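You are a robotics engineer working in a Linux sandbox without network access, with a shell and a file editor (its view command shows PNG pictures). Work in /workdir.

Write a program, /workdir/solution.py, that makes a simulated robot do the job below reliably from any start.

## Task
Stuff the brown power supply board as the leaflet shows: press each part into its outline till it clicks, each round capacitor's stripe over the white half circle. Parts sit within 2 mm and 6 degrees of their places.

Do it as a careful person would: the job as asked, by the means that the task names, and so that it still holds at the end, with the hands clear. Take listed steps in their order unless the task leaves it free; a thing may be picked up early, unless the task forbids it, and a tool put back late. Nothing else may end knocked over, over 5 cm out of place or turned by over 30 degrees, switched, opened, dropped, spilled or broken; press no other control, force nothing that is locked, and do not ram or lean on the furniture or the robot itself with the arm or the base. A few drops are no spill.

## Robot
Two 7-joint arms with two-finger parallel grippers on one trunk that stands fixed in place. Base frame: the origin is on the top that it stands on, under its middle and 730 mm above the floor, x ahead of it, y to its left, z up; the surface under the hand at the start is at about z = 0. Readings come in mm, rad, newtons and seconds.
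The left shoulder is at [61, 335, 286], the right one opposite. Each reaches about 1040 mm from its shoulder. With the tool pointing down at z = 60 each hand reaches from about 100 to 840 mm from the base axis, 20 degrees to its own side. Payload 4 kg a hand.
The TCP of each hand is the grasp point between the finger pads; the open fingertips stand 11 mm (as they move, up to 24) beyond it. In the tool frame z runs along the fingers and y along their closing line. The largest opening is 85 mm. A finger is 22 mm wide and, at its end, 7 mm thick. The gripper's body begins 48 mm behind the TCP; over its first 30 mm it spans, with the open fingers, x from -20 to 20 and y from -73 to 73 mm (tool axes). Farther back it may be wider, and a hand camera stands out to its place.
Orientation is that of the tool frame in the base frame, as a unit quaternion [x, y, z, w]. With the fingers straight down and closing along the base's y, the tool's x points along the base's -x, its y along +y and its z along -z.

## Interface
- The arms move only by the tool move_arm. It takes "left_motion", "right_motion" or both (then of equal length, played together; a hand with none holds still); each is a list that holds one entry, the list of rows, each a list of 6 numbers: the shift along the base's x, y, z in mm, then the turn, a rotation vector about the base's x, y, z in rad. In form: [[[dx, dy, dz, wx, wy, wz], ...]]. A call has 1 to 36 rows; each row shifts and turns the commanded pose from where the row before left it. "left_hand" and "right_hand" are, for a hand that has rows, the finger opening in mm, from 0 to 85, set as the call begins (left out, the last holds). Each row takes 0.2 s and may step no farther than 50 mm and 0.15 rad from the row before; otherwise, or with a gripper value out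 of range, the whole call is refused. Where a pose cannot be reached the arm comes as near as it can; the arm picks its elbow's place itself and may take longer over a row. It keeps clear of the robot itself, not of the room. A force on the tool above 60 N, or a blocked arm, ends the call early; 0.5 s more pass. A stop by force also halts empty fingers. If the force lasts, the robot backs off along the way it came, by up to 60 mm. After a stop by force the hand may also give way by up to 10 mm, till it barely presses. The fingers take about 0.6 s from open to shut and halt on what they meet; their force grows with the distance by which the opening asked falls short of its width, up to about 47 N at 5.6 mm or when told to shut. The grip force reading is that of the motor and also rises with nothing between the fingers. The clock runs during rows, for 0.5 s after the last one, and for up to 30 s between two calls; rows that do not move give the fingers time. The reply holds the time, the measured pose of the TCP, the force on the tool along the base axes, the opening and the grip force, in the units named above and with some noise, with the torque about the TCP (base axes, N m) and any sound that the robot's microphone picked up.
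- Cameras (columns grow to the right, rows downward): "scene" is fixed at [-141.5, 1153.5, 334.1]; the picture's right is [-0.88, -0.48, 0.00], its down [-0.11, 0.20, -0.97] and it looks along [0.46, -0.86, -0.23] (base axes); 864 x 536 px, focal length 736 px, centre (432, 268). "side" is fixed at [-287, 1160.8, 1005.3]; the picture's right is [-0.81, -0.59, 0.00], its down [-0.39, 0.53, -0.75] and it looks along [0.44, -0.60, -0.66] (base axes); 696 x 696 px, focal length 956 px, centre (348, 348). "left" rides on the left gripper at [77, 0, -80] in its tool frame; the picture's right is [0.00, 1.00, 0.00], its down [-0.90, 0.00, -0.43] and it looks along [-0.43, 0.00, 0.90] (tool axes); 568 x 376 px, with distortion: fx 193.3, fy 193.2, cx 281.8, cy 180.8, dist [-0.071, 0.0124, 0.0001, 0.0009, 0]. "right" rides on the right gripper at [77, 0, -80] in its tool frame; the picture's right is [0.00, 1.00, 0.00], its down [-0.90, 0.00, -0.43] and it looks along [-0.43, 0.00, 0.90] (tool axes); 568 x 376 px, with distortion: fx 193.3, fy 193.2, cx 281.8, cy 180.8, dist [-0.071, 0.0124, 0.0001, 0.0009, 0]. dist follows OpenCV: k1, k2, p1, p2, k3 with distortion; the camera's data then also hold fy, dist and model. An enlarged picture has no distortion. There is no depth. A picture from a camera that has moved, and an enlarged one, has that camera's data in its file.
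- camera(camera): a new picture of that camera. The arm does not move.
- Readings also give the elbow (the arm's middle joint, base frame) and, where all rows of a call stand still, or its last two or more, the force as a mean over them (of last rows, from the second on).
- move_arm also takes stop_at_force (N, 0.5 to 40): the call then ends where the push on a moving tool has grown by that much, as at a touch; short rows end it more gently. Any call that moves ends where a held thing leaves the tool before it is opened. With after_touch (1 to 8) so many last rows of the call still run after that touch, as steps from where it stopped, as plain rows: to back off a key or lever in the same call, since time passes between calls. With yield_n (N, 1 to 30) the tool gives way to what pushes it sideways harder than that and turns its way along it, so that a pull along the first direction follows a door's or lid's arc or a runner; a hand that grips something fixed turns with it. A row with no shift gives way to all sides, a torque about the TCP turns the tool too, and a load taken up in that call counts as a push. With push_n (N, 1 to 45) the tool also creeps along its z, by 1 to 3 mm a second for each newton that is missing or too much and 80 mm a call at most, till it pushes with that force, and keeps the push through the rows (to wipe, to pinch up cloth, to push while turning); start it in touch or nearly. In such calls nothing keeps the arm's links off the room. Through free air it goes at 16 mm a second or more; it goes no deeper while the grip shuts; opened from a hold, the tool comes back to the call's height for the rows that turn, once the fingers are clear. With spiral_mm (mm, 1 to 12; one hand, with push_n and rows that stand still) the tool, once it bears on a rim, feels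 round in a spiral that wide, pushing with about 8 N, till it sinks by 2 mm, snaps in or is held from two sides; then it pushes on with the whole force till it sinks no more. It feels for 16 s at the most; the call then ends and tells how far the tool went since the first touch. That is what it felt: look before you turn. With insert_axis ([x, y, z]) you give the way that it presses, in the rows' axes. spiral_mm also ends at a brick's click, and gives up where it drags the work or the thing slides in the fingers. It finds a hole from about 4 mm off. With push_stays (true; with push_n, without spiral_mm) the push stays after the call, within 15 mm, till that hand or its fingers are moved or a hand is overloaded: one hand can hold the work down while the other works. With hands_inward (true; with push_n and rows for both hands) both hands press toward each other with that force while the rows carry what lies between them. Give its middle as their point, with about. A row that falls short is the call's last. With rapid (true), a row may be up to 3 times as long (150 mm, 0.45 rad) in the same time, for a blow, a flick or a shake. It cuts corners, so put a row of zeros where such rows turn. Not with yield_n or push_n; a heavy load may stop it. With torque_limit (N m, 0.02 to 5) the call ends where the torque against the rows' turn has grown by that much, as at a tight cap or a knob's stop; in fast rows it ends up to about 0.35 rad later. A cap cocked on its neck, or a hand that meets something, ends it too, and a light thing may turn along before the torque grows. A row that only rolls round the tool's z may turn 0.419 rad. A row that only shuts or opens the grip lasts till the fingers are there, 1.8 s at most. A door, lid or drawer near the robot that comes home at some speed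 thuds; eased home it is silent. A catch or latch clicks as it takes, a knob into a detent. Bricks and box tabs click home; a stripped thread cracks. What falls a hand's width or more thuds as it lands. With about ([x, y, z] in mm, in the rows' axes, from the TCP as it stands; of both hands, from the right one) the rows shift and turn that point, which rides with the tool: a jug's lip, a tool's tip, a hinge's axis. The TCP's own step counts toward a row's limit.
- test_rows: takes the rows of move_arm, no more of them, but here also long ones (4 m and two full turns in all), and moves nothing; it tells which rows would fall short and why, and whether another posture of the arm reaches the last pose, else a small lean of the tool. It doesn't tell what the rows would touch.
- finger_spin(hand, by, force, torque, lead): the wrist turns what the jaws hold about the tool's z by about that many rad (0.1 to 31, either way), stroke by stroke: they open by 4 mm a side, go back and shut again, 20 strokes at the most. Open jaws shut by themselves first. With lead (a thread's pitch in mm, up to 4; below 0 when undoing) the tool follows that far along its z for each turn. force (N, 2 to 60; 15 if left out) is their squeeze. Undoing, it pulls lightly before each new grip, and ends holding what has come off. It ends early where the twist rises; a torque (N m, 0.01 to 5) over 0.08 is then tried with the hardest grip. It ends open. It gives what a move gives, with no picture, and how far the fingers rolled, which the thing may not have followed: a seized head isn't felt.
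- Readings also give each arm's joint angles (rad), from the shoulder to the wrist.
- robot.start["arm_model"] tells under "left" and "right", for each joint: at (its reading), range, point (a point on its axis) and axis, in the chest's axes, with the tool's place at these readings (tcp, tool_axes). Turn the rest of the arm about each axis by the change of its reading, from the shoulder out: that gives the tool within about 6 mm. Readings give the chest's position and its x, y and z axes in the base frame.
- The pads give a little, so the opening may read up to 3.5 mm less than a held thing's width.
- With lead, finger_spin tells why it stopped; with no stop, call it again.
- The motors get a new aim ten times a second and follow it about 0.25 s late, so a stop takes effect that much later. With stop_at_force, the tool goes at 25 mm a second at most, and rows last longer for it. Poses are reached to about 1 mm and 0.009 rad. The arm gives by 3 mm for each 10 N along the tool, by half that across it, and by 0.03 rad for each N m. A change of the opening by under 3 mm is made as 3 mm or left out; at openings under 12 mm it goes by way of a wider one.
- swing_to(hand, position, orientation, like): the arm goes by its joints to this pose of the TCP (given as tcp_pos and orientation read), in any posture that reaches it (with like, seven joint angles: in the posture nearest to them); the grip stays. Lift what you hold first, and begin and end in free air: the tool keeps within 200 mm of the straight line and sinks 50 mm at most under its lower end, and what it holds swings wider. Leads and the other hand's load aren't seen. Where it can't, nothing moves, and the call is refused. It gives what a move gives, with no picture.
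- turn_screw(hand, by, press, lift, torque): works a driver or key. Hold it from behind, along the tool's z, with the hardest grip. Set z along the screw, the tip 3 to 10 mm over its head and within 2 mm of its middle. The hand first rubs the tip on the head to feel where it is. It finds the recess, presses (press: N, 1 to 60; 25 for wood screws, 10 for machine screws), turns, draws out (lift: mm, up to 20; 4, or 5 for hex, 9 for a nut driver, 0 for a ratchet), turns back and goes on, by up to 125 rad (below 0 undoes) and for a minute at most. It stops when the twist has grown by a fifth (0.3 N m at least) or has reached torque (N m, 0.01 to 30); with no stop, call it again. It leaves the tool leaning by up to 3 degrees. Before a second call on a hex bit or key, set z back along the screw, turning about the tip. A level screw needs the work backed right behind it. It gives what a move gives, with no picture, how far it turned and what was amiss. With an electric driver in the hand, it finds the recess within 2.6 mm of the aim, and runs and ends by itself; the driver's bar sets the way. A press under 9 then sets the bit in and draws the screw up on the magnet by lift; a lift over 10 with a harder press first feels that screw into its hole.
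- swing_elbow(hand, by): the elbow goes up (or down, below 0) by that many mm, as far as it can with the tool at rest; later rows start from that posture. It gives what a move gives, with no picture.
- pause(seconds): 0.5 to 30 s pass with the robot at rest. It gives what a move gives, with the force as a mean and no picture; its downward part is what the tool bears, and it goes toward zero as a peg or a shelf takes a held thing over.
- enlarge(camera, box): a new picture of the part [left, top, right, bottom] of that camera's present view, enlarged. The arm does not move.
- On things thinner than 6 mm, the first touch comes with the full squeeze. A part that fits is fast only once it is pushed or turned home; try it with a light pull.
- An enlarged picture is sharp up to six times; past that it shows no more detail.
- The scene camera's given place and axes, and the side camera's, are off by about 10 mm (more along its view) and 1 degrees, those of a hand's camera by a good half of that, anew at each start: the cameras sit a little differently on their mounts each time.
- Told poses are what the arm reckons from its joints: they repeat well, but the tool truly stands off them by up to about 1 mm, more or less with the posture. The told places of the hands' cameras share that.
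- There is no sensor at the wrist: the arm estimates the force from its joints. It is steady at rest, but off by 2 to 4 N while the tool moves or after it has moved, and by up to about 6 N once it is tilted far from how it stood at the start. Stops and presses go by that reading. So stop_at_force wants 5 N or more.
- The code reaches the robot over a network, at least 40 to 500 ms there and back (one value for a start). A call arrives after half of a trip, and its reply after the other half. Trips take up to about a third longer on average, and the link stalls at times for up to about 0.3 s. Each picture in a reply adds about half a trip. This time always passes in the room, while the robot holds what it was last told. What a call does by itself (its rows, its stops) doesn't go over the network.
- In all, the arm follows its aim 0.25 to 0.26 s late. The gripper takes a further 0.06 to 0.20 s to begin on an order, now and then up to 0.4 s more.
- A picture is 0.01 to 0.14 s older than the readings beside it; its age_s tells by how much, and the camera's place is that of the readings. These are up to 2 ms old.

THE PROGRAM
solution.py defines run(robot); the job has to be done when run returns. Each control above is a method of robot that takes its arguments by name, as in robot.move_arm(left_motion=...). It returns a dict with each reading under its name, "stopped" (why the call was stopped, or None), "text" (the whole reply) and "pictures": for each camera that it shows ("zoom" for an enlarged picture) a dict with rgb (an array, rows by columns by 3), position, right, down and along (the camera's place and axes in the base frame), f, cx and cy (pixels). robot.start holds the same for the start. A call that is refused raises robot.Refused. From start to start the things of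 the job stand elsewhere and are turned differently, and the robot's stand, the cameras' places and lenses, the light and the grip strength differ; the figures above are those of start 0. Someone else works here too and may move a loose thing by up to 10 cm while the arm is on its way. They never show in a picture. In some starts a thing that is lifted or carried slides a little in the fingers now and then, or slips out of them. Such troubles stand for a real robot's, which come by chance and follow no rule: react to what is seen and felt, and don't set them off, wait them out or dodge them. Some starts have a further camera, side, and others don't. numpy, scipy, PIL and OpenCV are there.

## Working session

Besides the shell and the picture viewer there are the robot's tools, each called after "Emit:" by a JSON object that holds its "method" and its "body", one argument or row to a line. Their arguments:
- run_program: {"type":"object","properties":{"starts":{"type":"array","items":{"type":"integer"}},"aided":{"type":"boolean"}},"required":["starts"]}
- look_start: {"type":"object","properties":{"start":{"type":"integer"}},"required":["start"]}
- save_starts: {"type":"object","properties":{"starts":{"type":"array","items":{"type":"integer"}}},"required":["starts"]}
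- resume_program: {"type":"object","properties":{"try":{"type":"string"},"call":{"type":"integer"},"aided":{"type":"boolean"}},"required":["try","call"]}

Start 0 reads:
time: 0.0
left_tcp_pos: [414.4, 522.3, 341.0]
left_orientation: [0.0, 1.0, 0.0, 0.0]
left_contact_force: [0.0, 0.0, 0.0]
left_moment: [0.0, 0.0, 0.0]
left_grip_width: 85.2
left_gripper_force: 0.0
left_joint angles: [0.119, 0.262, 0.824, 1.518, -0.194, 1.445, -2.429]
left_elbow: [174.0, 323.9, 691.2]
right_tcp_pos: [376.5, 4.7, 311.0]
right_orientation: [0.0, 1.0, 0.0, 0.0]
right_contact_force: [0.0, 0.0, 0.0]
right_moment: [0.0, 0.0, 0.0]
right_grip_width: 85.2
right_gripper_force: 0.1
right_joint angles: [0.831, 0.367, 0.03, 1.389, -0.01, 1.384, 2.34]
right_elbow: [166.2, -222.0, 679.0]
chest position: [0.1, 0.2, 285.8]
chest axes: [[1.0, 0.0, 0.0], [0.0, 1.0, 0.0], [0.0, 0.0, 1.0]]
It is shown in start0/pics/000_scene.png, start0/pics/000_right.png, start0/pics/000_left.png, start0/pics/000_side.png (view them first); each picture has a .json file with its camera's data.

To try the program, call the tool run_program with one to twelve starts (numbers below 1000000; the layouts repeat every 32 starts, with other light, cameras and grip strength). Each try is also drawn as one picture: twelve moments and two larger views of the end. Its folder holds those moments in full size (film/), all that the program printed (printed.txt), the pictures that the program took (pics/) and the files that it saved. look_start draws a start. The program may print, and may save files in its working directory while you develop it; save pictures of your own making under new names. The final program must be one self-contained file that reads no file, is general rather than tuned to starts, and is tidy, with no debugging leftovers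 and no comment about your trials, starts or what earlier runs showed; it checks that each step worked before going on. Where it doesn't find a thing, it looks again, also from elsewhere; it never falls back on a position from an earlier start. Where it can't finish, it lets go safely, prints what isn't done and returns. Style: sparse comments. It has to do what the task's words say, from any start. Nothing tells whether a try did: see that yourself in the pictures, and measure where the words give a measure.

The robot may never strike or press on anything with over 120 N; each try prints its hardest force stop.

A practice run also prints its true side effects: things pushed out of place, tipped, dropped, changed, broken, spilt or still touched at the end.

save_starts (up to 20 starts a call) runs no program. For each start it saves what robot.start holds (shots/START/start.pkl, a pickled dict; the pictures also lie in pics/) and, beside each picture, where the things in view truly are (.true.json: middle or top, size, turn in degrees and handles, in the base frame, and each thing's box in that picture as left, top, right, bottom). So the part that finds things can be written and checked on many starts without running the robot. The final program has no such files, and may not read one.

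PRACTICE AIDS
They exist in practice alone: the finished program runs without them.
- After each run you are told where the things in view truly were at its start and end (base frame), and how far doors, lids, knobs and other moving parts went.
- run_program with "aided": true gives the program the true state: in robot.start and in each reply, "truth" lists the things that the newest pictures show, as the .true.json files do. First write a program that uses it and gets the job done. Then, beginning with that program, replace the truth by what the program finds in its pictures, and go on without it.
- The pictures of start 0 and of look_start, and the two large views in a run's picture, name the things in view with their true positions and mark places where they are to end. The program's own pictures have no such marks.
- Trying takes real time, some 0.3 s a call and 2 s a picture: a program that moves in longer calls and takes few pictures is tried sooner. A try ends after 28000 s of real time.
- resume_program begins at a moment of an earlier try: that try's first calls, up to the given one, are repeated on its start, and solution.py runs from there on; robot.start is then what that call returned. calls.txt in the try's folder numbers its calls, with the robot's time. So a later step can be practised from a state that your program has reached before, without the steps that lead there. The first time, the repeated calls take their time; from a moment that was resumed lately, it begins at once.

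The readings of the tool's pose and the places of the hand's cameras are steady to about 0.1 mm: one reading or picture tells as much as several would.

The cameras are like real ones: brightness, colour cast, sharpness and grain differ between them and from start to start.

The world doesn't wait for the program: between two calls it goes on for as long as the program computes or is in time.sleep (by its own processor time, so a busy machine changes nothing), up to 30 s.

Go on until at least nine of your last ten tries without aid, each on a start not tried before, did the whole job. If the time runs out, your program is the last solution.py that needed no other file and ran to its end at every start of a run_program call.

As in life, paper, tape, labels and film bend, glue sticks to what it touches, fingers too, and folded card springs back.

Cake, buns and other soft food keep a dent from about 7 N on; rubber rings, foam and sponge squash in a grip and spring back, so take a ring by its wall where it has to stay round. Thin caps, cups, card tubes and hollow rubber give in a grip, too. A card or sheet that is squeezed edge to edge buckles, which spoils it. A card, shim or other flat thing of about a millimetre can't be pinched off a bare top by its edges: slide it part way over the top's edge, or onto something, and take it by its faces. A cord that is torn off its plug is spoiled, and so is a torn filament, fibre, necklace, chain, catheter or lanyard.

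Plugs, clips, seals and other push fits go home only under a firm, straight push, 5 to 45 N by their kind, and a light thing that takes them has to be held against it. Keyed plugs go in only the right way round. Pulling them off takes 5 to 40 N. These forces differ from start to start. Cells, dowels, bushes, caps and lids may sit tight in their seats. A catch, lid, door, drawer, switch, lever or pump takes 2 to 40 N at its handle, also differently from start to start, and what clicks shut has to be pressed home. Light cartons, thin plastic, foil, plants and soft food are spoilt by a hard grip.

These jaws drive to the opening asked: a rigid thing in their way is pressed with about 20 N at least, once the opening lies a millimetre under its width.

```bash
cd /workdir; ls -laR . | head -50; cat start0/pics/*.json; nproc; free -g; python3 -c "import cv2, numpy, scipy; print(cv2.__version__, numpy.__version__, scipy.__version__)"
```

```text
.:
total 16
drwxr-xr-x  4 agent agent 4096 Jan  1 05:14 .
drwxr-xr-x 22 root  root  4096 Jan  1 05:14 ..
drwxr-xr-x  2 agent agent 4096 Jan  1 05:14 pics
drwxr-xr-x  3 agent agent 4096 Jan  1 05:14 start0

./pics:
total 8
drwxr-xr-x 2 agent agent 4096 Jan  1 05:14 .
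drwxr-xr-x 4 agent agent 4096 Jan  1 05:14 ..

./start0:
total 12
drwxr-xr-x 3 agent agent 4096 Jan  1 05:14 .
drwxr-xr-x 4 agent agent 4096 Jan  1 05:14 ..
drwxr-xr-x 2 agent agent 4096 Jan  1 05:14 pics

./start0/pics:
total 2064
drwxr-xr-x 2 agent agent   4096 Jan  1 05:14 .
drwxr-xr-x 3 agent agent   4096 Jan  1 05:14 ..
-rw-r--r-- 1 agent agent    271 Jan  1  1970 000_left.json
-rw-r--r-- 1 agent agent 331253 Jan  1  1970 000_left.png
-rw-r--r-- 1 agent agent    268 Jan  1  1970 000_right.json
-rw-r--r-- 1 agent agent 350205 Jan  1  1970 000_right.png
-rw-r--r-- 1 agent agent    196 Jan  1  1970 000_scene.json
-rw-r--r-- 1 agent agent 703325 Jan  1  1970 000_scene.png
-rw-r--r-- 1 agent agent    199 Jan  1  1970 000_side.json
-rw-r--r-- 1 agent agent 698094 Jan  1  1970 000_side.png
{"position": [338.1, 522.9, 422.1], "right": [-0.0005, 1.0, -0.0016], "down": [0.9026, 0.0011, 0.4305], "along": [0.4305, -0.0013, -0.9026], "f": 193.3, "cx": 281.8, "cy": 180.8, "fy": 193.2, "dist": [-0.071, 0.0124, 0.0001, 0.0009, 0], "model": "radial", "age_s": 0.079}{"position": [299.6, 5.1, 391.1], "right": [-0.0003, 1.0, -0.0013], "down": [0.9026, 0.0008, 0.4306], "along": [0.4306, -0.001, -0.9026], "f": 193.3, "cx": 281.8, "cy": 180.8, "fy": 193.2, "dist": [-0.071, 0.0124, 0.0001, 0.0009, 0], "model": "radial", "age_s": 0.094}{"position": [-141.5, 1153.5, 334.1], "right": [-0.8791, -0.4767, 0.0], "down": [-0.1087, 0.2004, -0.9737], "along": [0.4641, -0.8559, -0.228], "f": 736.3, "cx": 432.0, "cy": 268.0, "age_s": 0.09}{"position": [-287.0, 1160.8, 1005.3], "right": [-0.8065, -0.5913, 0.0], "down": [-0.3913, 0.5337, -0.7497], "along": [0.4433, -0.6046, -0.6617], "f": 956.1, "cx": 348.0, "cy": 348.0, "age_s": 0.084}2
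               total        used        free      shared  buff/cache   available
Mem:               3           0           3           0           0           3
Swap:              0           0           0
4.12.0 2.3.5 1.16.1
```

View /workdir/start0/pics/000_scene.png

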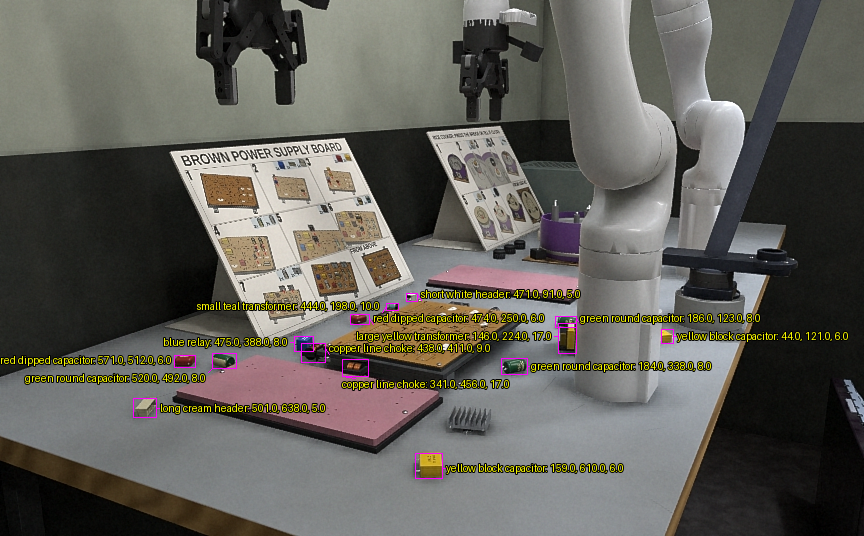

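View /workdir/start0/pics/000_right.png

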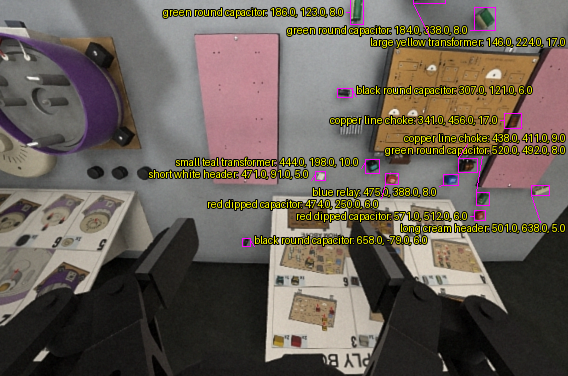

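View /workdir/start0/pics/000_left.png

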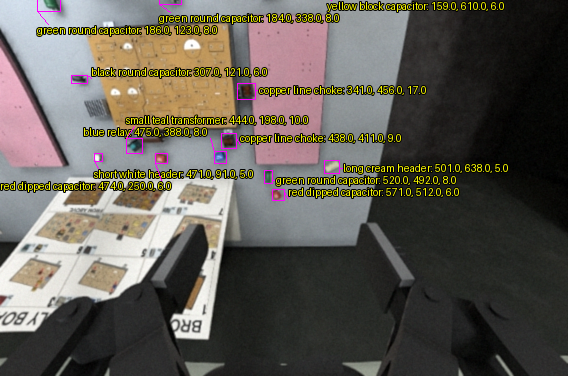

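View /workdir/start0/pics/000_side.png

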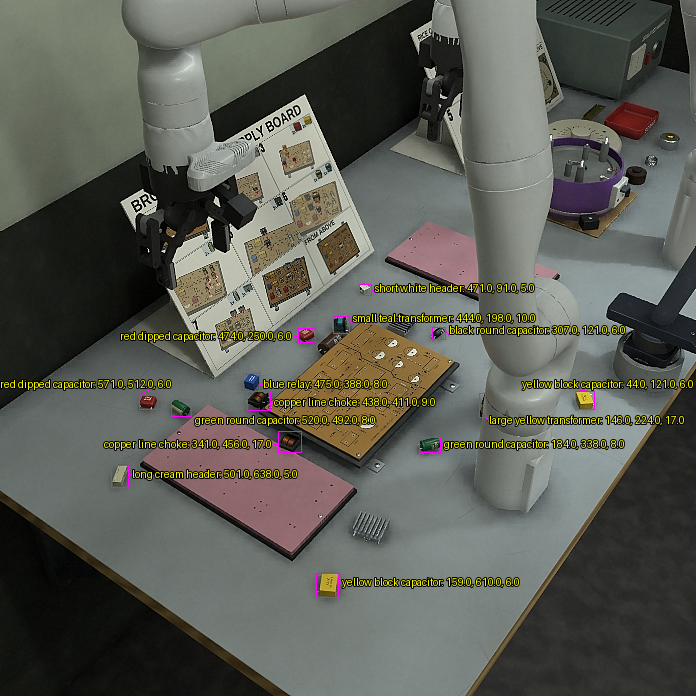

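Emit:
{"method": "save_starts", "body": {
  "starts": [0,1,2,3,4,5,6,7,8,9,10,11,12,13,14,15]
}}

```text
shots/0: start.pkl, pics/000_scene.true.json, pics/000_right.true.json, pics/000_left.true.json, pics/000_side.true.json
shots/1: start.pkl, pics/000_scene.true.json, pics/000_right.true.json, pics/000_left.true.json, pics/000_side.true.json
shots/2: start.pkl, pics/000_scene.true.json, pics/000_right.true.json, pics/000_left.true.json, pics/000_side.true.json
shots/3: start.pkl, pics/000_scene.true.json, pics/000_right.true.json, pics/000_left.true.json, pics/000_side.true.json
shots/4: start.pkl, pics/000_scene.true.json, pics/000_right.true.json, pics/000_left.true.json, pics/000_side.true.json
shots/5: start.pkl, pics/000_scene.true.json, pics/000_right.true.json, pics/000_left.true.json, pics/000_side.true.json
shots/6: start.pkl, pics/000_scene.true.json, pics/000_right.true.json, pics/000_left.true.json, pics/000_side.true.json
shots/7: start.pkl, pics/000_scene.true.json, pics/000_right.true.json, pics/000_left.true.json, pics/000_side.true.json
shots/8: start.pkl, pics/000_scene.true.json, pics/000_right.true.json, pics/000_left.true.json, pics/000_side.true.json
shots/9: start.pkl, pics/000_scene.true.json, pics/000_right.true.json, pics/000_left.true.json, pics/000_side.true.json
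shots/10: start.pkl, pics/000_scene.true.json, pics/000_right.true.json, pics/000_left.true.json, pics/000_side.true.json
shots/11: start.pkl, pics/000_scene.true.json, pics/000_right.true.json, pics/000_left.true.json, pics/000_side.true.json
shots/12: start.pkl, pics/000_scene.true.json, pics/000_right.true.json, pics/000_left.true.json, pics/000_side.true.json
shots/13: start.pkl, pics/000_scene.true.json, pics/000_right.true.json, pics/000_left.true.json, pics/000_side.true.json
shots/14: start.pkl, pics/000_scene.true.json, pics/000_right.true.json, pics/000_left.true.json, pics/000_side.true.json
shots/15: start.pkl, pics/000_scene.true.json, pics/000_right.true.json, pics/000_left.true.json, pics/000_side.true.json
```

Emit:
{"method": "look_start", "body": {
  "start": 1
}}

```text
time: 0.0
left_tcp_pos: [430.6, 615.9, 255.6]
left_orientation: [0.0, 1.0, 0.0, 0.0]
left_contact_force: [0.0, 0.0, 0.0]
left_moment: [0.0, 0.0, 0.0]
left_grip_width: 85.2
left_gripper_force: 0.1
left_joint angles: [-0.482, 0.422, 0.265, 1.497, -0.115, 1.237, -2.377]
left_elbow: [212.1, 415.9, 668.9]
right_tcp_pos: [452.5, 82.1, 283.5]
right_orientation: [0.0, 1.0, 0.0, 0.0]
right_contact_force: [0.0, 0.0, 0.0]
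right_moment: [0.0, 0.0, 0.0]
right_grip_width: 85.2
right_gripper_force: 0.1
right_joint angles: [0.801, 0.653, -0.012, 1.004, 0.007, 1.485, 2.33]
right_elbow: [241.9, -150.0, 620.1]
chest position: [0.0, -0.1, 286.0]
chest axes: [[1.0, 0.0, 0.0], [0.0, 1.0, 0.0], [0.0, 0.0, 1.0]]
pictures: runs/002_start1/pics/000_scene.png, runs/002_start1/pics/000_right.png, runs/002_start1/pics/000_left.png, runs/002_start1/pics/000_side.png
```

```bash
cd /workdir; for f in shots/0/pics/*.true.json; do echo $f; cat $f; echo; done | head -c 12000; python3 -c "
import pickle
d=pickle.load(open('shots/0/start.pkl','rb'))
for k,v in d.items():
    if k!='pictures': print(k, v)
print({k:list(v.keys()) for k,v in d['pictures'].items()})
"
```

```text
shots/0/pics/000_left.true.json
{"time_s": 0.0, "things": [{"name": "short white header", "centre": [471.0, 91.0, 5.0], "size": [14.0, 10.0, 16.0], "yaw": 161.0, "tilt": 90, "foot_top_z": [0.0, 10.0], "box": [94, 153, 102, 161]}, {"name": "long cream header", "centre": [501.0, 638.0, 5.0], "size": [30.0, 10.0, 16.0], "yaw": -60.0, "tilt": 90, "foot_top_z": [0.0, 10.0], "box": [324, 160, 339, 173]}, {"name": "blue relay", "centre": [475.0, 388.0, 8.0], "size": [19.0, 16.0, 20.0], "yaw": -77.0, "tilt": 90, "foot_top_z": [0.0, 16.0], "box": [214, 151, 226, 163]}, {"name": "yellow block capacitor", "centre": [44.0, 121.0, 6.0], "size": [26.0, 12.0, 24.0], "yaw": 131.0, "tilt": 90, "foot_top_z": [0.0, 12.0]}, {"name": "yellow block capacitor", "centre": [159.0, 610.0, 6.0], "size": [26.0, 12.0, 24.0], "yaw": -60.0, "tilt": 90, "foot_top_z": [0.0, 12.0], "box": [327, -22, 336, -16]}, {"name": "red dipped capacitor", "centre": [571.0, 512.0, 6.0], "size": [23.0, 12.0, 24.0], "yaw": 27.0, "tilt": 90, "foot_top_z": [0.0, 12.0], "box": [272, 189, 284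, 200]}, {"name": "red dipped capacitor", "centre": [474.0, 250.0, 6.0], "size": [23.0, 12.0, 24.0], "yaw": 77.0, "tilt": 90, "foot_top_z": [0.0, 12.0], "box": [155, 153, 167, 163]}, {"name": "black round capacitor", "centre": [658.0, -79.0, 6.0], "size": [12.0, 12.0, 24.0], "yaw": 160.0, "tilt": 90, "foot_top_z": [0.0, 13.0]}, {"name": "black round capacitor", "centre": [307.0, 121.0, 6.0], "size": [12.0, 12.0, 24.0], "yaw": 84.0, "tilt": 90, "foot_top_z": [0.0, 13.0], "box": [71, 75, 87, 83]}, {"name": "green round capacitor", "centre": [184.0, 338.0, 8.0], "size": [16.0, 16.0, 30.0], "yaw": 54.0, "tilt": 90, "foot_top_z": [0.0, 16.0], "box": [159, -19, 181, 4]}, {"name": "green round capacitor", "centre": [520.0, 492.0, 8.0], "size": [16.0, 16.0, 30.0], "yaw": 177.0, "tilt": 90, "foot_top_z": [0.0, 16.0], "box": [264, 170, 272, 183]}, {"name": "green round capacitor", "centre": [186.0, 123.0, 8.0], "size": [16.0, 16.0, 30.0], "yaw": 1.0, "tilt": 90, "foot_top_z": [0.0, 16.0], "box": [37, -15, 60, 11]}, {"name": "copper line choke", "centre": [341.0, 456.0, 17.0], "size": [25.0, 18.0, 28.0], "yaw": -172.0, "tilt": 88, "foot_top_z": [7.0, 26.0], "box": [237, 83, 255, 99]}, {"name": "copper line choke", "centre": [438.0, 411.0, 9.0], "size": [25.0, 18.0, 28.0], "yaw": 97.0, "tilt": 92, "foot_top_z": [-1.0, 18.0], "box": [221, 133, 236, 148]}, {"name": "small teal transformer", "centre": [444.0, 198.0, 10.0], "size": [21.0, 20.0, 24.0], "yaw": 122.0, "tilt": 95, "foot_top_z": [-1.0, 21.0], "box": [126, 138, 142, 153]}, {"name": "large yellow transformer", "centre": [146.0, 224.0, 17.0], "size": [35.0, 32.0, 34.0], "yaw": 108.0, "tilt": 0, "foot_top_z": [0.0, 35.0]}]}
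shots/0/pics/000_right.true.json
{"time_s": 0.0, "things": [{"name": "short white header", "centre": [471.0, 91.0, 5.0], "size": [14.0, 10.0, 16.0], "yaw": 161.0, "tilt": 90, "foot_top_z": [0.0, 10.0], "box": [315, 171, 325, 180]}, {"name": "long cream header", "centre": [501.0, 638.0, 5.0], "size": [30.0, 10.0, 16.0], "yaw": -60.0, "tilt": 90, "foot_top_z": [0.0, 10.0], "box": [531, 185, 549, 195]}, {"name": "blue relay", "centre": [475.0, 388.0, 8.0], "size": [19.0, 16.0, 20.0], "yaw": -77.0, "tilt": 90, "foot_top_z": [0.0, 16.0], "box": [443, 174, 458, 185]}, {"name": "yellow block capacitor", "centre": [44.0, 121.0, 6.0], "size": [26.0, 12.0, 24.0], "yaw": 131.0, "tilt": 90, "foot_top_z": [0.0, 12.0]}, {"name": "yellow block capacitor", "centre": [159.0, 610.0, 6.0], "size": [26.0, 12.0, 24.0], "yaw": -60.0, "tilt": 90, "foot_top_z": [0.0, 12.0]}, {"name": "red dipped capacitor", "centre": [571.0, 512.0, 6.0], "size": [23.0, 12.0, 24.0], "yaw": 27.0, "tilt": 90, "foot_top_z": [0.0, 12.0], "box": [474, 210, 485, 220]}, {"name": "red dipped capacitor", "centre": [474.0, 250.0, 6.0], "size": [23.0, 12.0, 24.0], "yaw": 77.0, "tilt": 90, "foot_top_z": [0.0, 12.0], "box": [385, 173, 398, 184]}, {"name": "black round capacitor", "centre": [658.0, -79.0, 6.0], "size": [12.0, 12.0, 24.0], "yaw": 160.0, "tilt": 90, "foot_top_z": [0.0, 13.0], "box": [242, 238, 250, 246]}, {"name": "black round capacitor", "centre": [307.0, 121.0, 6.0], "size": [12.0, 12.0, 24.0], "yaw": 84.0, "tilt": 90, "foot_top_z": [0.0, 13.0], "box": [337, 88, 352, 97]}, {"name": "green round capacitor", "centre": [184.0, 338.0, 8.0], "size": [16.0, 16.0, 30.0], "yaw": 54.0, "tilt": 90, "foot_top_z": [0.0, 16.0], "box": [474, 7, 495, 30]}, {"name": "green round capacitor", "centre": [520.0, 492.0, 8.0], "size":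 [16.0, 16.0, 30.0], "yaw": 177.0, "tilt": 90, "foot_top_z": [0.0, 16.0], "box": [476, 192, 489, 205]}, {"name": "green round capacitor", "centre": [186.0, 123.0, 8.0], "size": [16.0, 16.0, 30.0], "yaw": 1.0, "tilt": 90, "foot_top_z": [0.0, 16.0], "box": [350, -2, 363, 24]}, {"name": "copper line choke", "centre": [341.0, 456.0, 17.0], "size": [25.0, 18.0, 28.0], "yaw": -172.0, "tilt": 88, "foot_top_z": [7.0, 26.0], "box": [504, 113, 521, 128]}, {"name": "copper line choke", "centre": [438.0, 411.0, 9.0], "size": [25.0, 18.0, 28.0], "yaw": 97.0, "tilt": 92, "foot_top_z": [-1.0, 18.0], "box": [458, 158, 477, 172]}, {"name": "small teal transformer", "centre": [444.0, 198.0, 10.0], "size": [21.0, 20.0, 24.0], "yaw": 122.0, "tilt": 95, "foot_top_z": [-1.0, 21.0], "box": [365, 159, 379, 173]}, {"name": "large yellow transformer", "centre": [146.0, 224.0, 17.0], "size": [35.0, 32.0, 34.0], "yaw": 108.0, "tilt": 0, "foot_top_z": [0.0, 35.0], "box": [413, -19, 445, 3]}]}
shots/0/pics/000_scene.true.json
{"time_s": 0.0, "things": [{"name": "short white header", "centre": [471.0, 91.0, 5.0], "size": [14.0, 10.0, 16.0], "yaw": 161.0, "tilt": 90, "foot_top_z": [0.0, 10.0], "box": [406, 293, 417, 301]}, {"name": "long cream header", "centre": [501.0, 638.0, 5.0], "size": [30.0, 10.0, 16.0], "yaw": -60.0, "tilt": 90, "foot_top_z": [0.0, 10.0], "box": [133, 398, 156, 417]}, {"name": "blue relay", "centre": [475.0, 388.0, 8.0], "size": [19.0, 16.0, 20.0], "yaw": -77.0, "tilt": 90, "foot_top_z": [0.0, 16.0], "box": [294, 336, 313, 351]}, {"name": "yellow block capacitor", "centre": [44.0, 121.0, 6.0], "size": [26.0, 12.0, 24.0], "yaw": 131.0, "tilt": 90, "foot_top_z": [0.0, 12.0], "box": [661, 329, 673, 343]}, {"name": "yellow block capacitor", "centre": [159.0, 610.0, 6.0], "size": [26.0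, 12.0, 24.0], "yaw": -60.0, "tilt": 90, "foot_top_z": [0.0, 12.0], "box": [415, 453, 442, 478]}, {"name": "red dipped capacitor", "centre": [571.0, 512.0, 6.0], "size": [23.0, 12.0, 24.0], "yaw": 27.0, "tilt": 90, "foot_top_z": [0.0, 12.0], "box": [174, 355, 195, 367]}, {"name": "red dipped capacitor", "centre": [474.0, 250.0, 6.0], "size": [23.0, 12.0, 24.0], "yaw": 77.0, "tilt": 90, "foot_top_z": [0.0, 12.0], "box": [350, 314, 369, 324]}, {"name": "black round capacitor", "centre": [658.0, -79.0, 6.0], "size": [12.0, 12.0, 24.0], "yaw": 160.0, "tilt": 90, "foot_top_z": [0.0, 13.0]}, {"name": "black round capacitor", "centre": [307.0, 121.0, 6.0], "size": [12.0, 12.0, 24.0], "yaw": 84.0, "tilt": 90, "foot_top_z": [0.0, 13.0]}, {"name": "green round capacitor", "centre": [184.0, 338.0, 8.0], "size": [16.0, 16.0, 30.0], "yaw": 54.0, "tilt": 90, "foot_top_z": [0.0, 16.0], "box": [501, 358, 527, 374]}, {"name": "green round capacitor", "centre": [520.0, 492.0, 8.0], "size": [16.0, 16.0, 30.0], "yaw": 177.0, "tilt": 90, "foot_top_z": [0.0, 16.0], "box": [212, 353, 236, 368]}, {"name": "green round capacitor", "centre": [186.0, 123.0, 8.0], "size": [16.0, 16.0, 30.0], "yaw": 1.0, "tilt": 90, "foot_top_z": [0.0, 16.0], "box": [555, 316, 576, 327]}, {"name": "copper line choke", "centre": [341.0, 456.0, 17.0], "size": [25.0, 18.0, 28.0], "yaw": -172.0, "tilt": 88, "foot_top_z": [7.0, 26.0], "box": [342, 359, 368, 376]}, {"name": "copper line choke", "centre": [438.0, 411.0, 9.0], "size": [25.0, 18.0, 28.0], "yaw": 97.0, "tilt": 92, "foot_top_z": [-1.0, 18.0], "box": [301, 343, 325, 362]}, {"name": "small teal transformer", "centre": [444.0, 198.0, 10.0], "size": [21.0, 20.0, 24.0], "yaw": 122.0, "tilt": 95, "foot_top_z": [-1.0, 21.0], "box": [386, 303, 398, 310]}, {"name": "large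 yellow transformer", "centre": [146.0, 224.0, 17.0], "size": [35.0, 32.0, 34.0], "yaw": 108.0, "tilt": 0, "foot_top_z": [0.0, 35.0], "box": [558, 323, 576, 353]}]}
shots/0/pics/000_side.true.json
{"time_s": 0.0, "things": [{"name": "short white header", "centre": [471.0, 91.0, 5.0], "size": [14.0, 10.0, 16.0], "yaw": 161.0, "tilt": 90, "foot_top_z": [0.0, 10.0], "box": [359, 284, 371, 295]}, {"name": "long cream header", "centre": [501.0, 638.0, 5.0], "size": [30.0, 10.0, 16.0], "yaw": -60.0, "tilt": 90, "foot_top_z": [0.0, 10.0], "box": [111, 465, 128, 487]}, {"name": "blue relay", "centre": [475.0, 388.0, 8.0], "size": [19.0, 16.0, 20.0], "yaw": -77.0, "tilt": 90, "foot_top_z": [0.0, 16.0], "box": [243, 373, 259, 391]}, {"name": "yellow block capacitor", "centre": [44.0, 121.0, 6.0], "size": [26.0, 12.0, 24.0], "yaw": 131.0, "tilt": 90, "foot_top_z": [0.0, 12.0], "box": [575, 391, 594, 409]}, {"name": "yellow block capacitor", "centre": [159.0, 610.0, 6.0], "size": [26.0, 12.0, 24.0], "yaw": -60.0, "tilt": 90, "foot_top_z": [0.0, 12.0], "box": [316, 573, 338, 597]}, {"name": "red dipped capacitor", "centre": [571.0, 512.0, 6.0], "size": [23.0, 12.0, 24.0], "yaw": 27.0, "tilt": 90, "foot_top_z": [0.0, 12.0], "box": [139, 395, 157, 409]}, {"name": "red dipped capacitor", "centre": [474.0, 250.0, 6.0], "size": [23.0, 12.0, 24.0], "yaw": 77.0, "tilt": 90, "foot_top_z": [0.0, 12.0], "box": [298, 328, 315, 342]}, {"name": "black round capacitor", "centre": [658.0, -79.0, 6.0], "size": [12.0, 12.0, 24.0], "yaw": 160.0, "tilt": 90, "foot_top_z": [0.0, 13.0]}, {"name": "black round capacitor", "centre": [307.0, 121.0, 6.0], "size": [12.0, 12.0, 24.0], "yaw": 84.0, "tilt": 90, "foot_top_z": [0.0, 13.0], "box": [432, 327, 445, 339]}, {"name": "green round capacitor", "centre": [184.0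, 338.0, 8.0], "size": [16.0, 16.0, 30.0], "yaw": 54.0, "tilt": 90, "foot_top_z": [0.0, 16.0], "box": [419, 437, 440, 452]}, {"name": "green round capacitor", "centre": [520.0, 492.0, 8.0], "size": [16.0, 16.0, 30.0], "yaw": 177.0, "tilt": 90, "foot_top_z": [0.0, 16.0], "box": [171, 399, 191, 416]}, {"name": "green round capacitor", "centre": [186.0, 123.0, 8.0], "size": [16.0, 16.0, 30.0], "yaw": 1.0, "tilt": 90, "foot_top_z": [0.0, 16.0]}, {"name": "copper line choke", "centre": [341.0, 456.0, 17.0], "size": [25.0, 18.0, 28.0], "yaw": -172.0, "tilt": 88, "foot_top_z": [7.0, 26.0], "box": [278, 431, 301, 452]}, {"name": "copper line choke", "centre": [438.0, 411.0, 9.0], "size": [25.0, 18.0, 28.0], "yaw": 97.0, "tilt": 92, "foot_top_z": [-1.0, 18.0], "box": [247, 391, 270, 410]}, {"name": "small teal transformer", "centre": [444.0, 198.0, 10.0], "size": [21.0, 20.0, 24.0], "yaw": 122.0, "tilt": 95, "foot_top_z": [-1.0, 21.0], "box": [333, 316, 349, 333]}, {"name": "large yellow transformer", "centre": [146.0, 224.0, 17.0], "size": [35.0, 32.0, 34.0], "yaw": 108.0, "tilt": 0, "foot_top_z": [0.0, 35.0], "box": [479, 393, 485, 417]}]}
stopped None
text time: 0.0
left_tcp_pos: [414.4, 522.3, 341.0]
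left_orientation: [0.0, 1.0, 0.0, 0.0]
left_contact_force: [0.0, 0.0, 0.0]
left_moment: [0.0, 0.0, 0.0]
left_grip_width: 85.2
left_gripper_force: 0.0
left_joint angles: [0.119, 0.262, 0.824, 1.518, -0.194, 1.445, -2.429]
left_elbow: [174.0, 323.9, 691.2]
right_tcp_pos: [376.5, 4.7, 311.0]
right_orientation: [0.0, 1.0, 0.0, 0.0]
right_contact_force: [0.0, 0.0, 0.0]
right_moment: [0.0, 0.0, 0.0]
right_grip_width: 85.2
right_gripper_force: 0.1
right_joint angles: [0.831, 0.367, 0.03, 1.389, -0.01, 1.384, 2.34]
right_elbow: [166.2, -222.0, 679.0]
chest position: [0.1, 0.2, 285.8]
chest axes: [[1.0, 0.0, 0.0], [0.0, 1.0, 0.0], [0.0, 0.0, 1.0]]
time 0.0
left_tcp_pos [414.4, 522.3, 341.0]
left_orientation [0.0, 1.0, 0.0, 0.0]
left_contact_force [0.0, 0.0, 0.0]
left_moment [0.0, 0.0, 0.0]
left_grip_width 85.2
left_gripper_force 0.0
left_joint angles [0.119, 0.262, 0.824, 1.518, -0.194, 1.445, -2.429]
left_elbow [174.0, 323.9, 691.2]
right_tcp_pos [376.5, 4.7, 311.0]
right_orientation [0.0, 1.0, 0.0, 0.0]
right_contact_force [0.0, 0.0, 0.0]
right_moment [0.0, 0.0, 0.0]
right_grip_width 85.2
right_gripper_force 0.1
right_joint angles [0.831, 0.367, 0.03, 1.389, -0.01, 1.384, 2.34]
right_elbow [166.2, -222.0, 679.0]
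chest position [0.1, 0.2, 285.8]
chest axes [[1.0, 0.0, 0.0], [0.0, 1.0, 0.0], [0.0, 0.0, 1.0]]
arm_model {'left': {'at': [0.11886, 0.26232, 0.8231, 1.51809, -0.19303, 1.44443, -2.43037], 'range': [[-3.05433, 3.05433], [-2.19911, 2.19911], [-3.05433, 3.05433], [0.03491, 2.53073], [-3.05433, 3.05433], [-2.04204, 2.04204], [-3.05433, 3.05433]], 'point': [[60.0, 330.0, -128.3], [60.6, 335.3, 0.0], [115.6, 335.2, 203.2], [173.7, 323.9, 405.2], [334.4, 454.0, 377.9], [414.1, 522.5, 364.6], [414.3, 522.4, 197.1]], 'axis': [[0.0, 0.0, -1.0], [0.1186, 0.9929, 0.0], [0.2576, -0.0308, 0.9658], [-0.6225, 0.7592, 0.1902], [0.7516, 0.6476, -0.1253], [-0.6528, 0.7576, -0.0002], [0.0007, 0.0004, -1.0]], 'slides': [False, False, False, False, False, False, False], 'tcp': [414.4, 522.5, 55.1], 'tool_axes': [[-1.0, 0.0, -0.0007], [0.0, 1.0, 0.0004], [0.0007, 0.0004, -1.0]]}, 'right': {'at': [0.83025, 0.36687, 0.0288, 1.38998, -0.01047, 1.38405, 2.34014], 'range': [[-3.05433, 3.05433], [-2.19911, 2.19911], [-3.05433, 3.05433], [0.03491, 2.53073], [-3.05433, 3.05433], [-2.04204, 2.04204], [-3.05433, 3.05433]], 'point': [[60.0, -330.0, -128.3], [64.0, -333.6, 0.0], [119.6, -282.2, 196.4], [165.9, -222.1, 392.7], [303.8, -70.6, 354.2], [376.1, 4.3, 334.6], [376.1, 4.6, 167.2]], 'axis': [[0.0, 0.0, 1.0], [-0.7381, 0.6747, 0.0], [-0.242, -0.2647, -0.9335], [-0.7196, 0.6943, -0.0103], [-0.6838, -0.7059, 0.1847], [-0.7183, 0.6958, 0.0], [-0.0007, -0.0007, 1.0]], 'slides': [False, False, False, False, False, False, False], 'tcp': [376.3, 4.7, 25.1], 'tool_axes': [[-1.0, 0.0002, -0.0007], [0.0002, 1.0, 0.0007], [0.0007, 0.0007, -1.0]]}}
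{'scene': ['position', 'right', 'down', 'along', 'f', 'cx', 'cy', 'age_s', 'rgb'], 'right': ['position', 'right', 'down', 'along', 'f', 'cx', 'cy', 'fy', 'dist', 'model', 'age_s', 'rgb'], 'left': ['position', 'right', 'down', 'along', 'f', 'cx', 'cy', 'fy', 'dist', 'model', 'age_s', 'rgb'], 'side': ['position', 'right', 'down', 'along', 'f', 'cx', 'cy', 'age_s', 'rgb']}
```

View /workdir/runs/002_start1/pics/000_side.png

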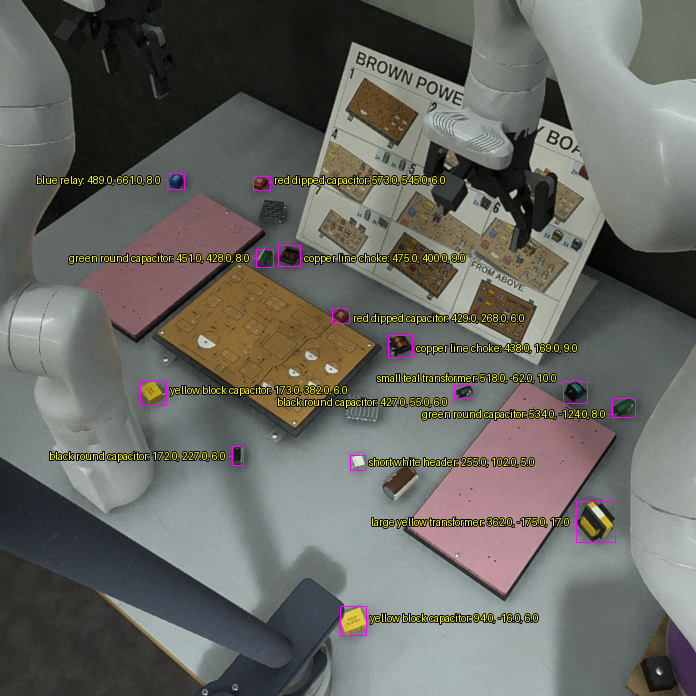

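View /workdir/runs/002_start1/pics/000_scene.png

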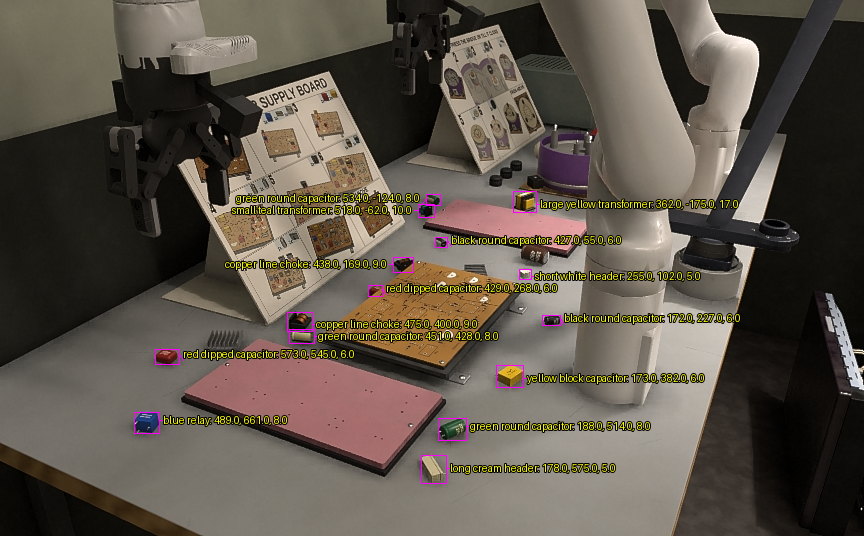

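```bash
cd /workdir; python3 -c "
import json,glob,pickle
for s in range(16):
    d=pickle.load(open(f'shots/{s}/start.pkl','rb'))
    print('---',s, d['left_tcp_pos'], d['right_tcp_pos'], d['chest position'], list(d['pictures']), d['pictures']['scene']['position'], d['pictures']['scene']['rgb'].shape, d['pictures']['left']['rgb'].shape, d['pictures']['left']['f'])
    seen={}
    for f in glob.glob(f'shots/{s}/pics/*.true.json'):
        for t in json.load(open(f))['things']:
            seen[(t['name'],tuple(t['centre']))]=t
    if s<6:
      for k,t in sorted(seen.items()):
        print('  ',t['name'],t['centre'],t['size'],t['yaw'],t['tilt'],t['foot_top_z'], [k for k in t if k not in ('name','centre','size','yaw','tilt','foot_top_z','box')])
    print(len(seen))
"
mkdir -p tmp; python3 -c "
import cv2,numpy as np
for k in range(2):
    ims=[cv2.resize(cv2.imread(f'shots/{s}/pics/000_scene.png'),(648,402)) for s in range(k*8,k*8+8)]
    ims.append(np.zeros_like(ims[0]))
    cv2.imwrite(f'tmp/m{k}.png',np.vstack([np.hstack(ims[i*3:i*3+3]) for i in range(3)]))
"
```

```text
--- 0 [414.4, 522.3, 341.0] [376.5, 4.7, 311.0] [0.1, 0.2, 285.8] ['scene', 'right', 'left', 'side'] [-141.5 1153.5  334.1] (536, 864, 3) (376, 568, 3) 193.3
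   black round capacitor [307.0, 121.0, 6.0] [12.0, 12.0, 24.0] 84.0 90 [0.0, 13.0] []
   black round capacitor [658.0, -79.0, 6.0] [12.0, 12.0, 24.0] 160.0 90 [0.0, 13.0] []
   blue relay [475.0, 388.0, 8.0] [19.0, 16.0, 20.0] -77.0 90 [0.0, 16.0] []
   copper line choke [341.0, 456.0, 17.0] [25.0, 18.0, 28.0] -172.0 88 [7.0, 26.0] []
   copper line choke [438.0, 411.0, 9.0] [25.0, 18.0, 28.0] 97.0 92 [-1.0, 18.0] []
   green round capacitor [184.0, 338.0, 8.0] [16.0, 16.0, 30.0] 54.0 90 [0.0, 16.0] []
   green round capacitor [186.0, 123.0, 8.0] [16.0, 16.0, 30.0] 1.0 90 [0.0, 16.0] []
   green round capacitor [520.0, 492.0, 8.0] [16.0, 16.0, 30.0] 177.0 90 [0.0, 16.0] []
   large yellow transformer [146.0, 224.0, 17.0] [35.0, 32.0, 34.0] 108.0 0 [0.0, 35.0] []
   long cream header [501.0, 638.0, 5.0] [30.0, 10.0, 16.0] -60.0 90 [0.0, 10.0] []
   red dipped capacitor [474.0, 250.0, 6.0] [23.0, 12.0, 24.0] 77.0 90 [0.0, 12.0] []
   red dipped capacitor [571.0, 512.0, 6.0] [23.0, 12.0, 24.0] 27.0 90 [0.0, 12.0] []
   short white header [471.0, 91.0, 5.0] [14.0, 10.0, 16.0] 161.0 90 [0.0, 10.0] []
   small teal transformer [444.0, 198.0, 10.0] [21.0, 20.0, 24.0] 122.0 95 [-1.0, 21.0] []
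   yellow block capacitor [44.0, 121.0, 6.0] [26.0, 12.0, 24.0] 131.0 90 [0.0, 12.0] []
   yellow block capacitor [159.0, 610.0, 6.0] [26.0, 12.0, 24.0] -60.0 90 [0.0, 12.0] []
16
--- 1 [430.6, 615.9, 255.6] [452.5, 82.1, 283.5] [0.0, -0.1, 286.0] ['scene', 'right', 'left', 'side'] [ -83.9 1085.3  495.9] (536, 864, 3) (376, 568, 3) 193.3
   black round capacitor [172.0, 227.0, 6.0] [12.0, 12.0, 24.0] 39.0 90 [0.0, 13.0] []
   black round capacitor [427.0, 55.0, 6.0] [12.0, 12.0, 24.0] 152.0 90 [0.0, 13.0] []
   blue relay [489.0, 661.0, 8.0] [19.0, 16.0, 20.0] 18.0 90 [0.0, 16.0] []
   copper line choke [438.0, 169.0, 9.0] [25.0, 18.0, 28.0] 61.0 92 [-1.0, 18.0] []
   copper line choke [475.0, 400.0, 9.0] [25.0, 18.0, 28.0] -76.0 92 [-1.0, 18.0] []
   green round capacitor [188.0, 514.0, 8.0] [16.0, 16.0, 30.0] 61.0 90 [0.0, 16.0] []
   green round capacitor [451.0, 428.0, 8.0] [16.0, 16.0, 30.0] 108.0 90 [-3.0, 19.0] []
   green round capacitor [534.0, -124.0, 8.0] [16.0, 16.0, 30.0] 158.0 90 [0.0, 16.0] []
   large yellow transformer [362.0, -175.0, 17.0] [35.0, 32.0, 34.0] -111.0 0 [0.0, 35.0] []
   long cream header [178.0, 575.0, 5.0] [30.0, 10.0, 16.0] 140.0 90 [0.0, 10.0] []
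   red dipped capacitor [429.0, 268.0, 6.0] [23.0, 12.0, 24.0] -5.0 90 [0.0, 12.0] []
   red dipped capacitor [573.0, 545.0, 6.0] [23.0, 12.0, 24.0] -170.0 90 [0.0, 12.0] []
   short white header [255.0, 102.0, 5.0] [14.0, 10.0, 16.0] 56.0 90 [0.0, 10.0] []
   small teal transformer [518.0, -62.0, 10.0] [21.0, 20.0, 24.0] 72.0 95 [-1.0, 21.0] []
   yellow block capacitor [94.0, -16.0, 6.0] [26.0, 12.0, 24.0] -31.0 90 [0.0, 12.0] []
   yellow block capacitor [173.0, 382.0, 6.0] [26.0, 12.0, 24.0] -105.0 90 [0.0, 12.0] []
16
--- 2 [515.3, 288.2, 280.0] [436.0, -146.0, 324.8] [-0.0, -0.2, 285.8] ['scene', 'right', 'left', 'side'] [  86.1 -753.1  389.1] (536, 864, 3) (376, 568, 3) 193.3
   black round capacitor [145.0, -289.0, 6.0] [12.0, 12.0, 24.0] 133.0 90 [0.0, 13.0] []
   black round capacitor [382.0, -286.0, 6.0] [12.0, 12.0, 24.0] 11.0 90 [0.0, 13.0] []
   blue relay [195.0, 537.0, 8.0] [19.0, 16.0, 20.0] -165.0 90 [0.0, 16.0] []
   copper line choke [300.0, 558.0, 9.0] [25.0, 18.0, 28.0] 38.0 92 [-1.0, 18.0] []
   copper line choke [526.0, 410.0, 9.0] [25.0, 18.0, 28.0] 53.0 92 [-1.0, 18.0] []
   green round capacitor [202.0, 273.0, 8.0] [16.0, 16.0, 30.0] -123.0 90 [0.0, 16.0] []
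   green round capacitor [306.0, -276.0, 8.0] [16.0, 16.0, 30.0] -99.0 90 [0.0, 16.0] []
   green round capacitor [464.0, 141.0, 8.0] [16.0, 16.0, 30.0] -146.0 90 [0.0, 16.0] []
   large yellow transformer [314.0, 22.0, 17.0] [35.0, 32.0, 34.0] 19.0 0 [0.0, 35.0] []
   long cream header [450.0, 329.0, 5.0] [30.0, 10.0, 16.0] 4.0 90 [0.0, 10.0] []
   red dipped capacitor [379.0, 518.0, 6.0] [23.0, 12.0, 24.0] 176.0 90 [0.0, 12.0] []
   red dipped capacitor [431.0, 258.0, 6.0] [23.0, 12.0, 24.0] 112.0 90 [0.0, 12.0] []
   short white header [397.0, -9.0, 5.0] [14.0, 10.0, 16.0] 99.0 90 [0.0, 10.0] []
   small teal transformer [551.0, -177.0, 10.0] [21.0, 20.0, 24.0] 29.0 95 [-1.0, 21.0] []
   yellow block capacitor [135.0, 106.0, 6.0] [26.0, 12.0, 24.0] 119.0 90 [0.0, 12.0] []
   yellow block capacitor [394.0, 59.0, 6.0] [26.0, 12.0, 24.0] -171.0 90 [0.0, 12.0] []
16
--- 3 [470.5, 537.0, 308.2] [373.7, 43.5, 275.8] [-0.1, 0.1, 285.8] ['scene', 'right', 'left', 'side'] [ 481.1 1120.7  441.6] (536, 864, 3) (376, 568, 3) 193.3
   black round capacitor [226.0, 118.0, 6.0] [12.0, 12.0, 24.0] 146.0 90 [0.0, 13.0] []
   black round capacitor [398.0, 133.0, 6.0] [12.0, 12.0, 24.0] 42.0 90 [0.0, 13.0] []
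   blue relay [153.0, 577.0, 8.0] [19.0, 16.0, 20.0] -131.0 90 [0.0, 16.0] []
   copper line choke [465.0, 413.0, 9.0] [25.0, 18.0, 28.0] -33.0 92 [-1.0, 18.0] []
   copper line choke [524.0, 579.0, 9.0] [25.0, 18.0, 28.0] -20.0 92 [-1.0, 18.0] []
   green round capacitor [164.0, 377.0, 8.0] [16.0, 16.0, 30.0] -139.0 90 [-3.0, 19.0] []
   green round capacitor [346.0, 660.0, 8.0] [16.0, 16.0, 30.0] -97.0 90 [-3.0, 19.0] []
   green round capacitor [477.0, -180.0, 8.0] [16.0, 16.0, 30.0] -137.0 90 [0.0, 16.0] []
   large yellow transformer [95.0, 198.0, 17.0] [35.0, 32.0, 34.0] -174.0 0 [0.0, 35.0] []
   long cream header [414.0, 637.0, 5.0] [30.0, 10.0, 16.0] 15.0 90 [0.0, 10.0] []
   red dipped capacitor [115.0, 406.0, 6.0] [23.0, 12.0, 24.0] 130.0 90 [0.0, 12.0] []
   red dipped capacitor [193.0, 282.0, 6.0] [23.0, 12.0, 24.0] -157.0 90 [0.0, 12.0] []
   short white header [157.0, 107.0, 5.0] [14.0, 10.0, 16.0] 45.0 90 [0.0, 10.0] []
   small teal transformer [427.0, 56.0, 10.0] [21.0, 20.0, 24.0] 115.0 95 [-1.0, 21.0] []
   yellow block capacitor [420.0, -176.0, 6.0] [26.0, 12.0, 24.0] 59.0 90 [0.0, 12.0] []
   yellow block capacitor [427.0, 273.0, 6.0] [26.0, 12.0, 24.0] -77.0 90 [0.0, 12.0] []
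16
--- 4 [456.9, 473.5, 254.2] [371.7, 59.6, 340.3] [-0.0, 0.1, 285.7] ['scene', 'right', 'left', 'side'] [ 494.1 -673.6  337.7] (536, 864, 3) (376, 568, 3) 193.3
   black round capacitor [121.0, -120.0, 6.0] [12.0, 12.0, 24.0] -141.0 90 [0.0, 13.0] []
   black round capacitor [335.0, 111.0, 6.0] [12.0, 12.0, 24.0] -35.0 90 [0.0, 13.0] []
   blue relay [372.0, 579.0, 8.0] [19.0, 16.0, 20.0] 7.0 90 [0.0, 16.0] []
   copper line choke [315.0, 403.0, 14.0] [25.0, 18.0, 28.0] 0.0 45 [-3.0, 30.0] []
   copper line choke [420.0, 239.0, 9.0] [25.0, 18.0, 28.0] -6.0 92 [-1.0, 18.0] []
   green round capacitor [98.0, 205.0, 8.0] [16.0, 16.0, 30.0] -82.0 90 [0.0, 16.0] []
   green round capacitor [401.0, -213.0, 8.0] [16.0, 16.0, 30.0] -89.0 90 [-2.0, 18.0] []
   green round capacitor [457.0, 554.0, 8.0] [16.0, 16.0, 30.0] -134.0 90 [0.0, 16.0] []
   large yellow transformer [595.0, -117.0, 17.0] [35.0, 32.0, 34.0] -160.0 0 [0.0, 35.0] []
   long cream header [150.0, 242.0, 5.0] [30.0, 10.0, 16.0] -135.0 90 [0.0, 10.0] []
   red dipped capacitor [285.0, 628.0, 6.0] [23.0, 12.0, 24.0] 107.0 90 [0.0, 12.0] []
   red dipped capacitor [415.0, 642.0, 6.0] [23.0, 12.0, 24.0] -171.0 90 [0.0, 12.0] []
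   short white header [284.0, 40.0, 5.0] [14.0, 10.0, 16.0] 125.0 90 [0.0, 10.0] []
   small teal transformer [115.0, -44.0, 10.0] [21.0, 20.0, 24.0] -83.0 95 [-1.0, 21.0] []
   yellow block capacitor [267.0, -22.0, 6.0] [26.0, 12.0, 24.0] -41.0 90 [0.0, 12.0] []
   yellow block capacitor [387.0, 172.0, 7.0] [26.0, 12.0, 24.0] -91.0 80 [-1.0, 15.0] []
16
--- 5 [444.6, 494.7, 309.9] [375.8, 17.7, 342.0] [-0.0, 0.1, 285.9] ['scene', 'right', 'left', 'side'] [ 506.2 1235.2  461.9] (536, 864, 3) (376, 568, 3) 193.3
   black round capacitor [159.0, 369.0, 6.0] [12.0, 12.0, 24.0] 130.0 90 [0.0, 13.0] []
   black round capacitor [417.0, 260.0, 6.0] [12.0, 12.0, 24.0] -106.0 90 [0.0, 13.0] []
   blue relay [431.0, 476.0, 8.0] [19.0, 16.0, 20.0] -66.0 90 [0.0, 16.0] []
   copper line choke [475.0, 307.0, 9.0] [25.0, 18.0, 28.0] -82.0 92 [-1.0, 18.0] []
   copper line choke [520.0, 731.0, 9.0] [25.0, 18.0, 28.0] -123.0 92 [-1.0, 18.0] []
   green round capacitor [148.0, 557.0, 8.0] [16.0, 16.0, 30.0] 85.0 90 [0.0, 16.0] []
   green round capacitor [369.0, 741.0, 8.0] [16.0, 16.0, 30.0] -97.0 90 [-3.0, 19.0] []
   green round capacitor [420.0, -52.0, 12.0] [16.0, 16.0, 30.0] -127.0 105 [-2.0, 25.0] []
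   large yellow transformer [313.0, 188.0, 17.0] [35.0, 32.0, 34.0] 157.0 0 [0.0, 35.0] []
   long cream header [259.0, 769.0, 5.0] [30.0, 10.0, 16.0] 7.0 90 [0.0, 10.0] []
   red dipped capacitor [114.0, 495.0, 6.0] [23.0, 12.0, 24.0] -2.0 90 [0.0, 12.0] []
   red dipped capacitor [575.0, 652.0, 6.0] [23.0, 12.0, 24.0] -102.0 90 [0.0, 12.0] []
   short white header [98.0, 129.0, 5.0] [14.0, 10.0, 16.0] 178.0 90 [0.0, 10.0] []
   small teal transformer [182.0, 315.0, 10.0] [21.0, 20.0, 24.0] -18.0 95 [-1.0, 21.0] []
   yellow block capacitor [464.0, 359.0, 6.0] [26.0, 12.0, 24.0] 171.0 90 [0.0, 12.0] []
   yellow block capacitor [594.0, 595.0, 6.0] [26.0, 12.0, 24.0] -67.0 90 [0.0, 12.0] []
16
--- 6 [484.9, 575.5, 271.7] [376.0, -6.4, 308.3] [0.1, 0.0, 285.7] ['scene', 'right', 'left', 'side'] [  374.2 -1127.5   447.8] (536, 864, 3) (376, 568, 3) 193.3
16
--- 7 [68.0, 805.3, 285.0] [375.6, 22.5, 271.7] [0.1, -0.1, 285.8] ['scene', 'right', 'left', 'side'] [ 226.3 -578.4  538.3] (536, 864, 3) (376, 568, 3) 193.3
16
--- 8 [480.8, 563.6, 263.4] [374.5, 36.4, 265.1] [-0.0, -0.0, 285.8] ['scene', 'right', 'left', 'side'] [  -1.8 1097.1  574. ] (536, 864, 3) (376, 568, 3) 193.3
16
--- 9 [406.0, 458.0, 285.4] [376.0, 18.3, 353.2] [-0.1, -0.0, 285.8] ['scene', 'right', 'left', 'side'] [-4.0000e-01  1.1349e+03  4.3840e+02] (536, 864, 3) (376, 568, 3) 193.3
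16
--- 10 [447.0, 561.3, 342.0] [372.2, 55.6, 342.7] [-0.0, 0.2, 285.9] ['scene', 'right', 'left', 'side'] [ 114.4 1111.   355.9] (536, 864, 3) (376, 568, 3) 193.3
16
--- 11 [446.3, 594.2, 250.1] [376.2, 10.7, 322.4] [0.1, 0.0, 285.9] ['scene', 'right', 'left', 'side'] [-315.2 1441.1  579. ] (536, 864, 3) (376, 568, 3) 193.3
16
--- 12 [171.0, 661.7, 325.1] [373.4, 44.0, 286.7] [0.0, 0.2, 285.9] ['scene', 'right', 'left', 'side'] [-339.3  922.3  534.5] (536, 864, 3) (376, 568, 3) 193.3
16
--- 13 [420.7, 465.2, 322.6] [370.9, 62.0, 322.4] [-0.2, -0.1, 285.8] ['scene', 'right', 'left', 'side'] [ 476.5 -757.   460.6] (536, 864, 3) (376, 568, 3) 193.3
16
--- 14 [68.0, 804.9, 257.9] [375.8, 13.1, 290.1] [0.0, -0.0, 285.7] ['scene', 'right', 'left', 'side'] [-435.9 1113.7  452.5] (536, 864, 3) (376, 568, 3) 193.3
16
--- 15 [408.9, 631.4, 307.7] [376.1, 10.8, 315.4] [0.2, 0.1, 285.8] ['scene', 'right', 'left', 'side'] [ 425.1 -660.9  557.1] (536, 864, 3) (376, 568, 3) 193.3
16
```

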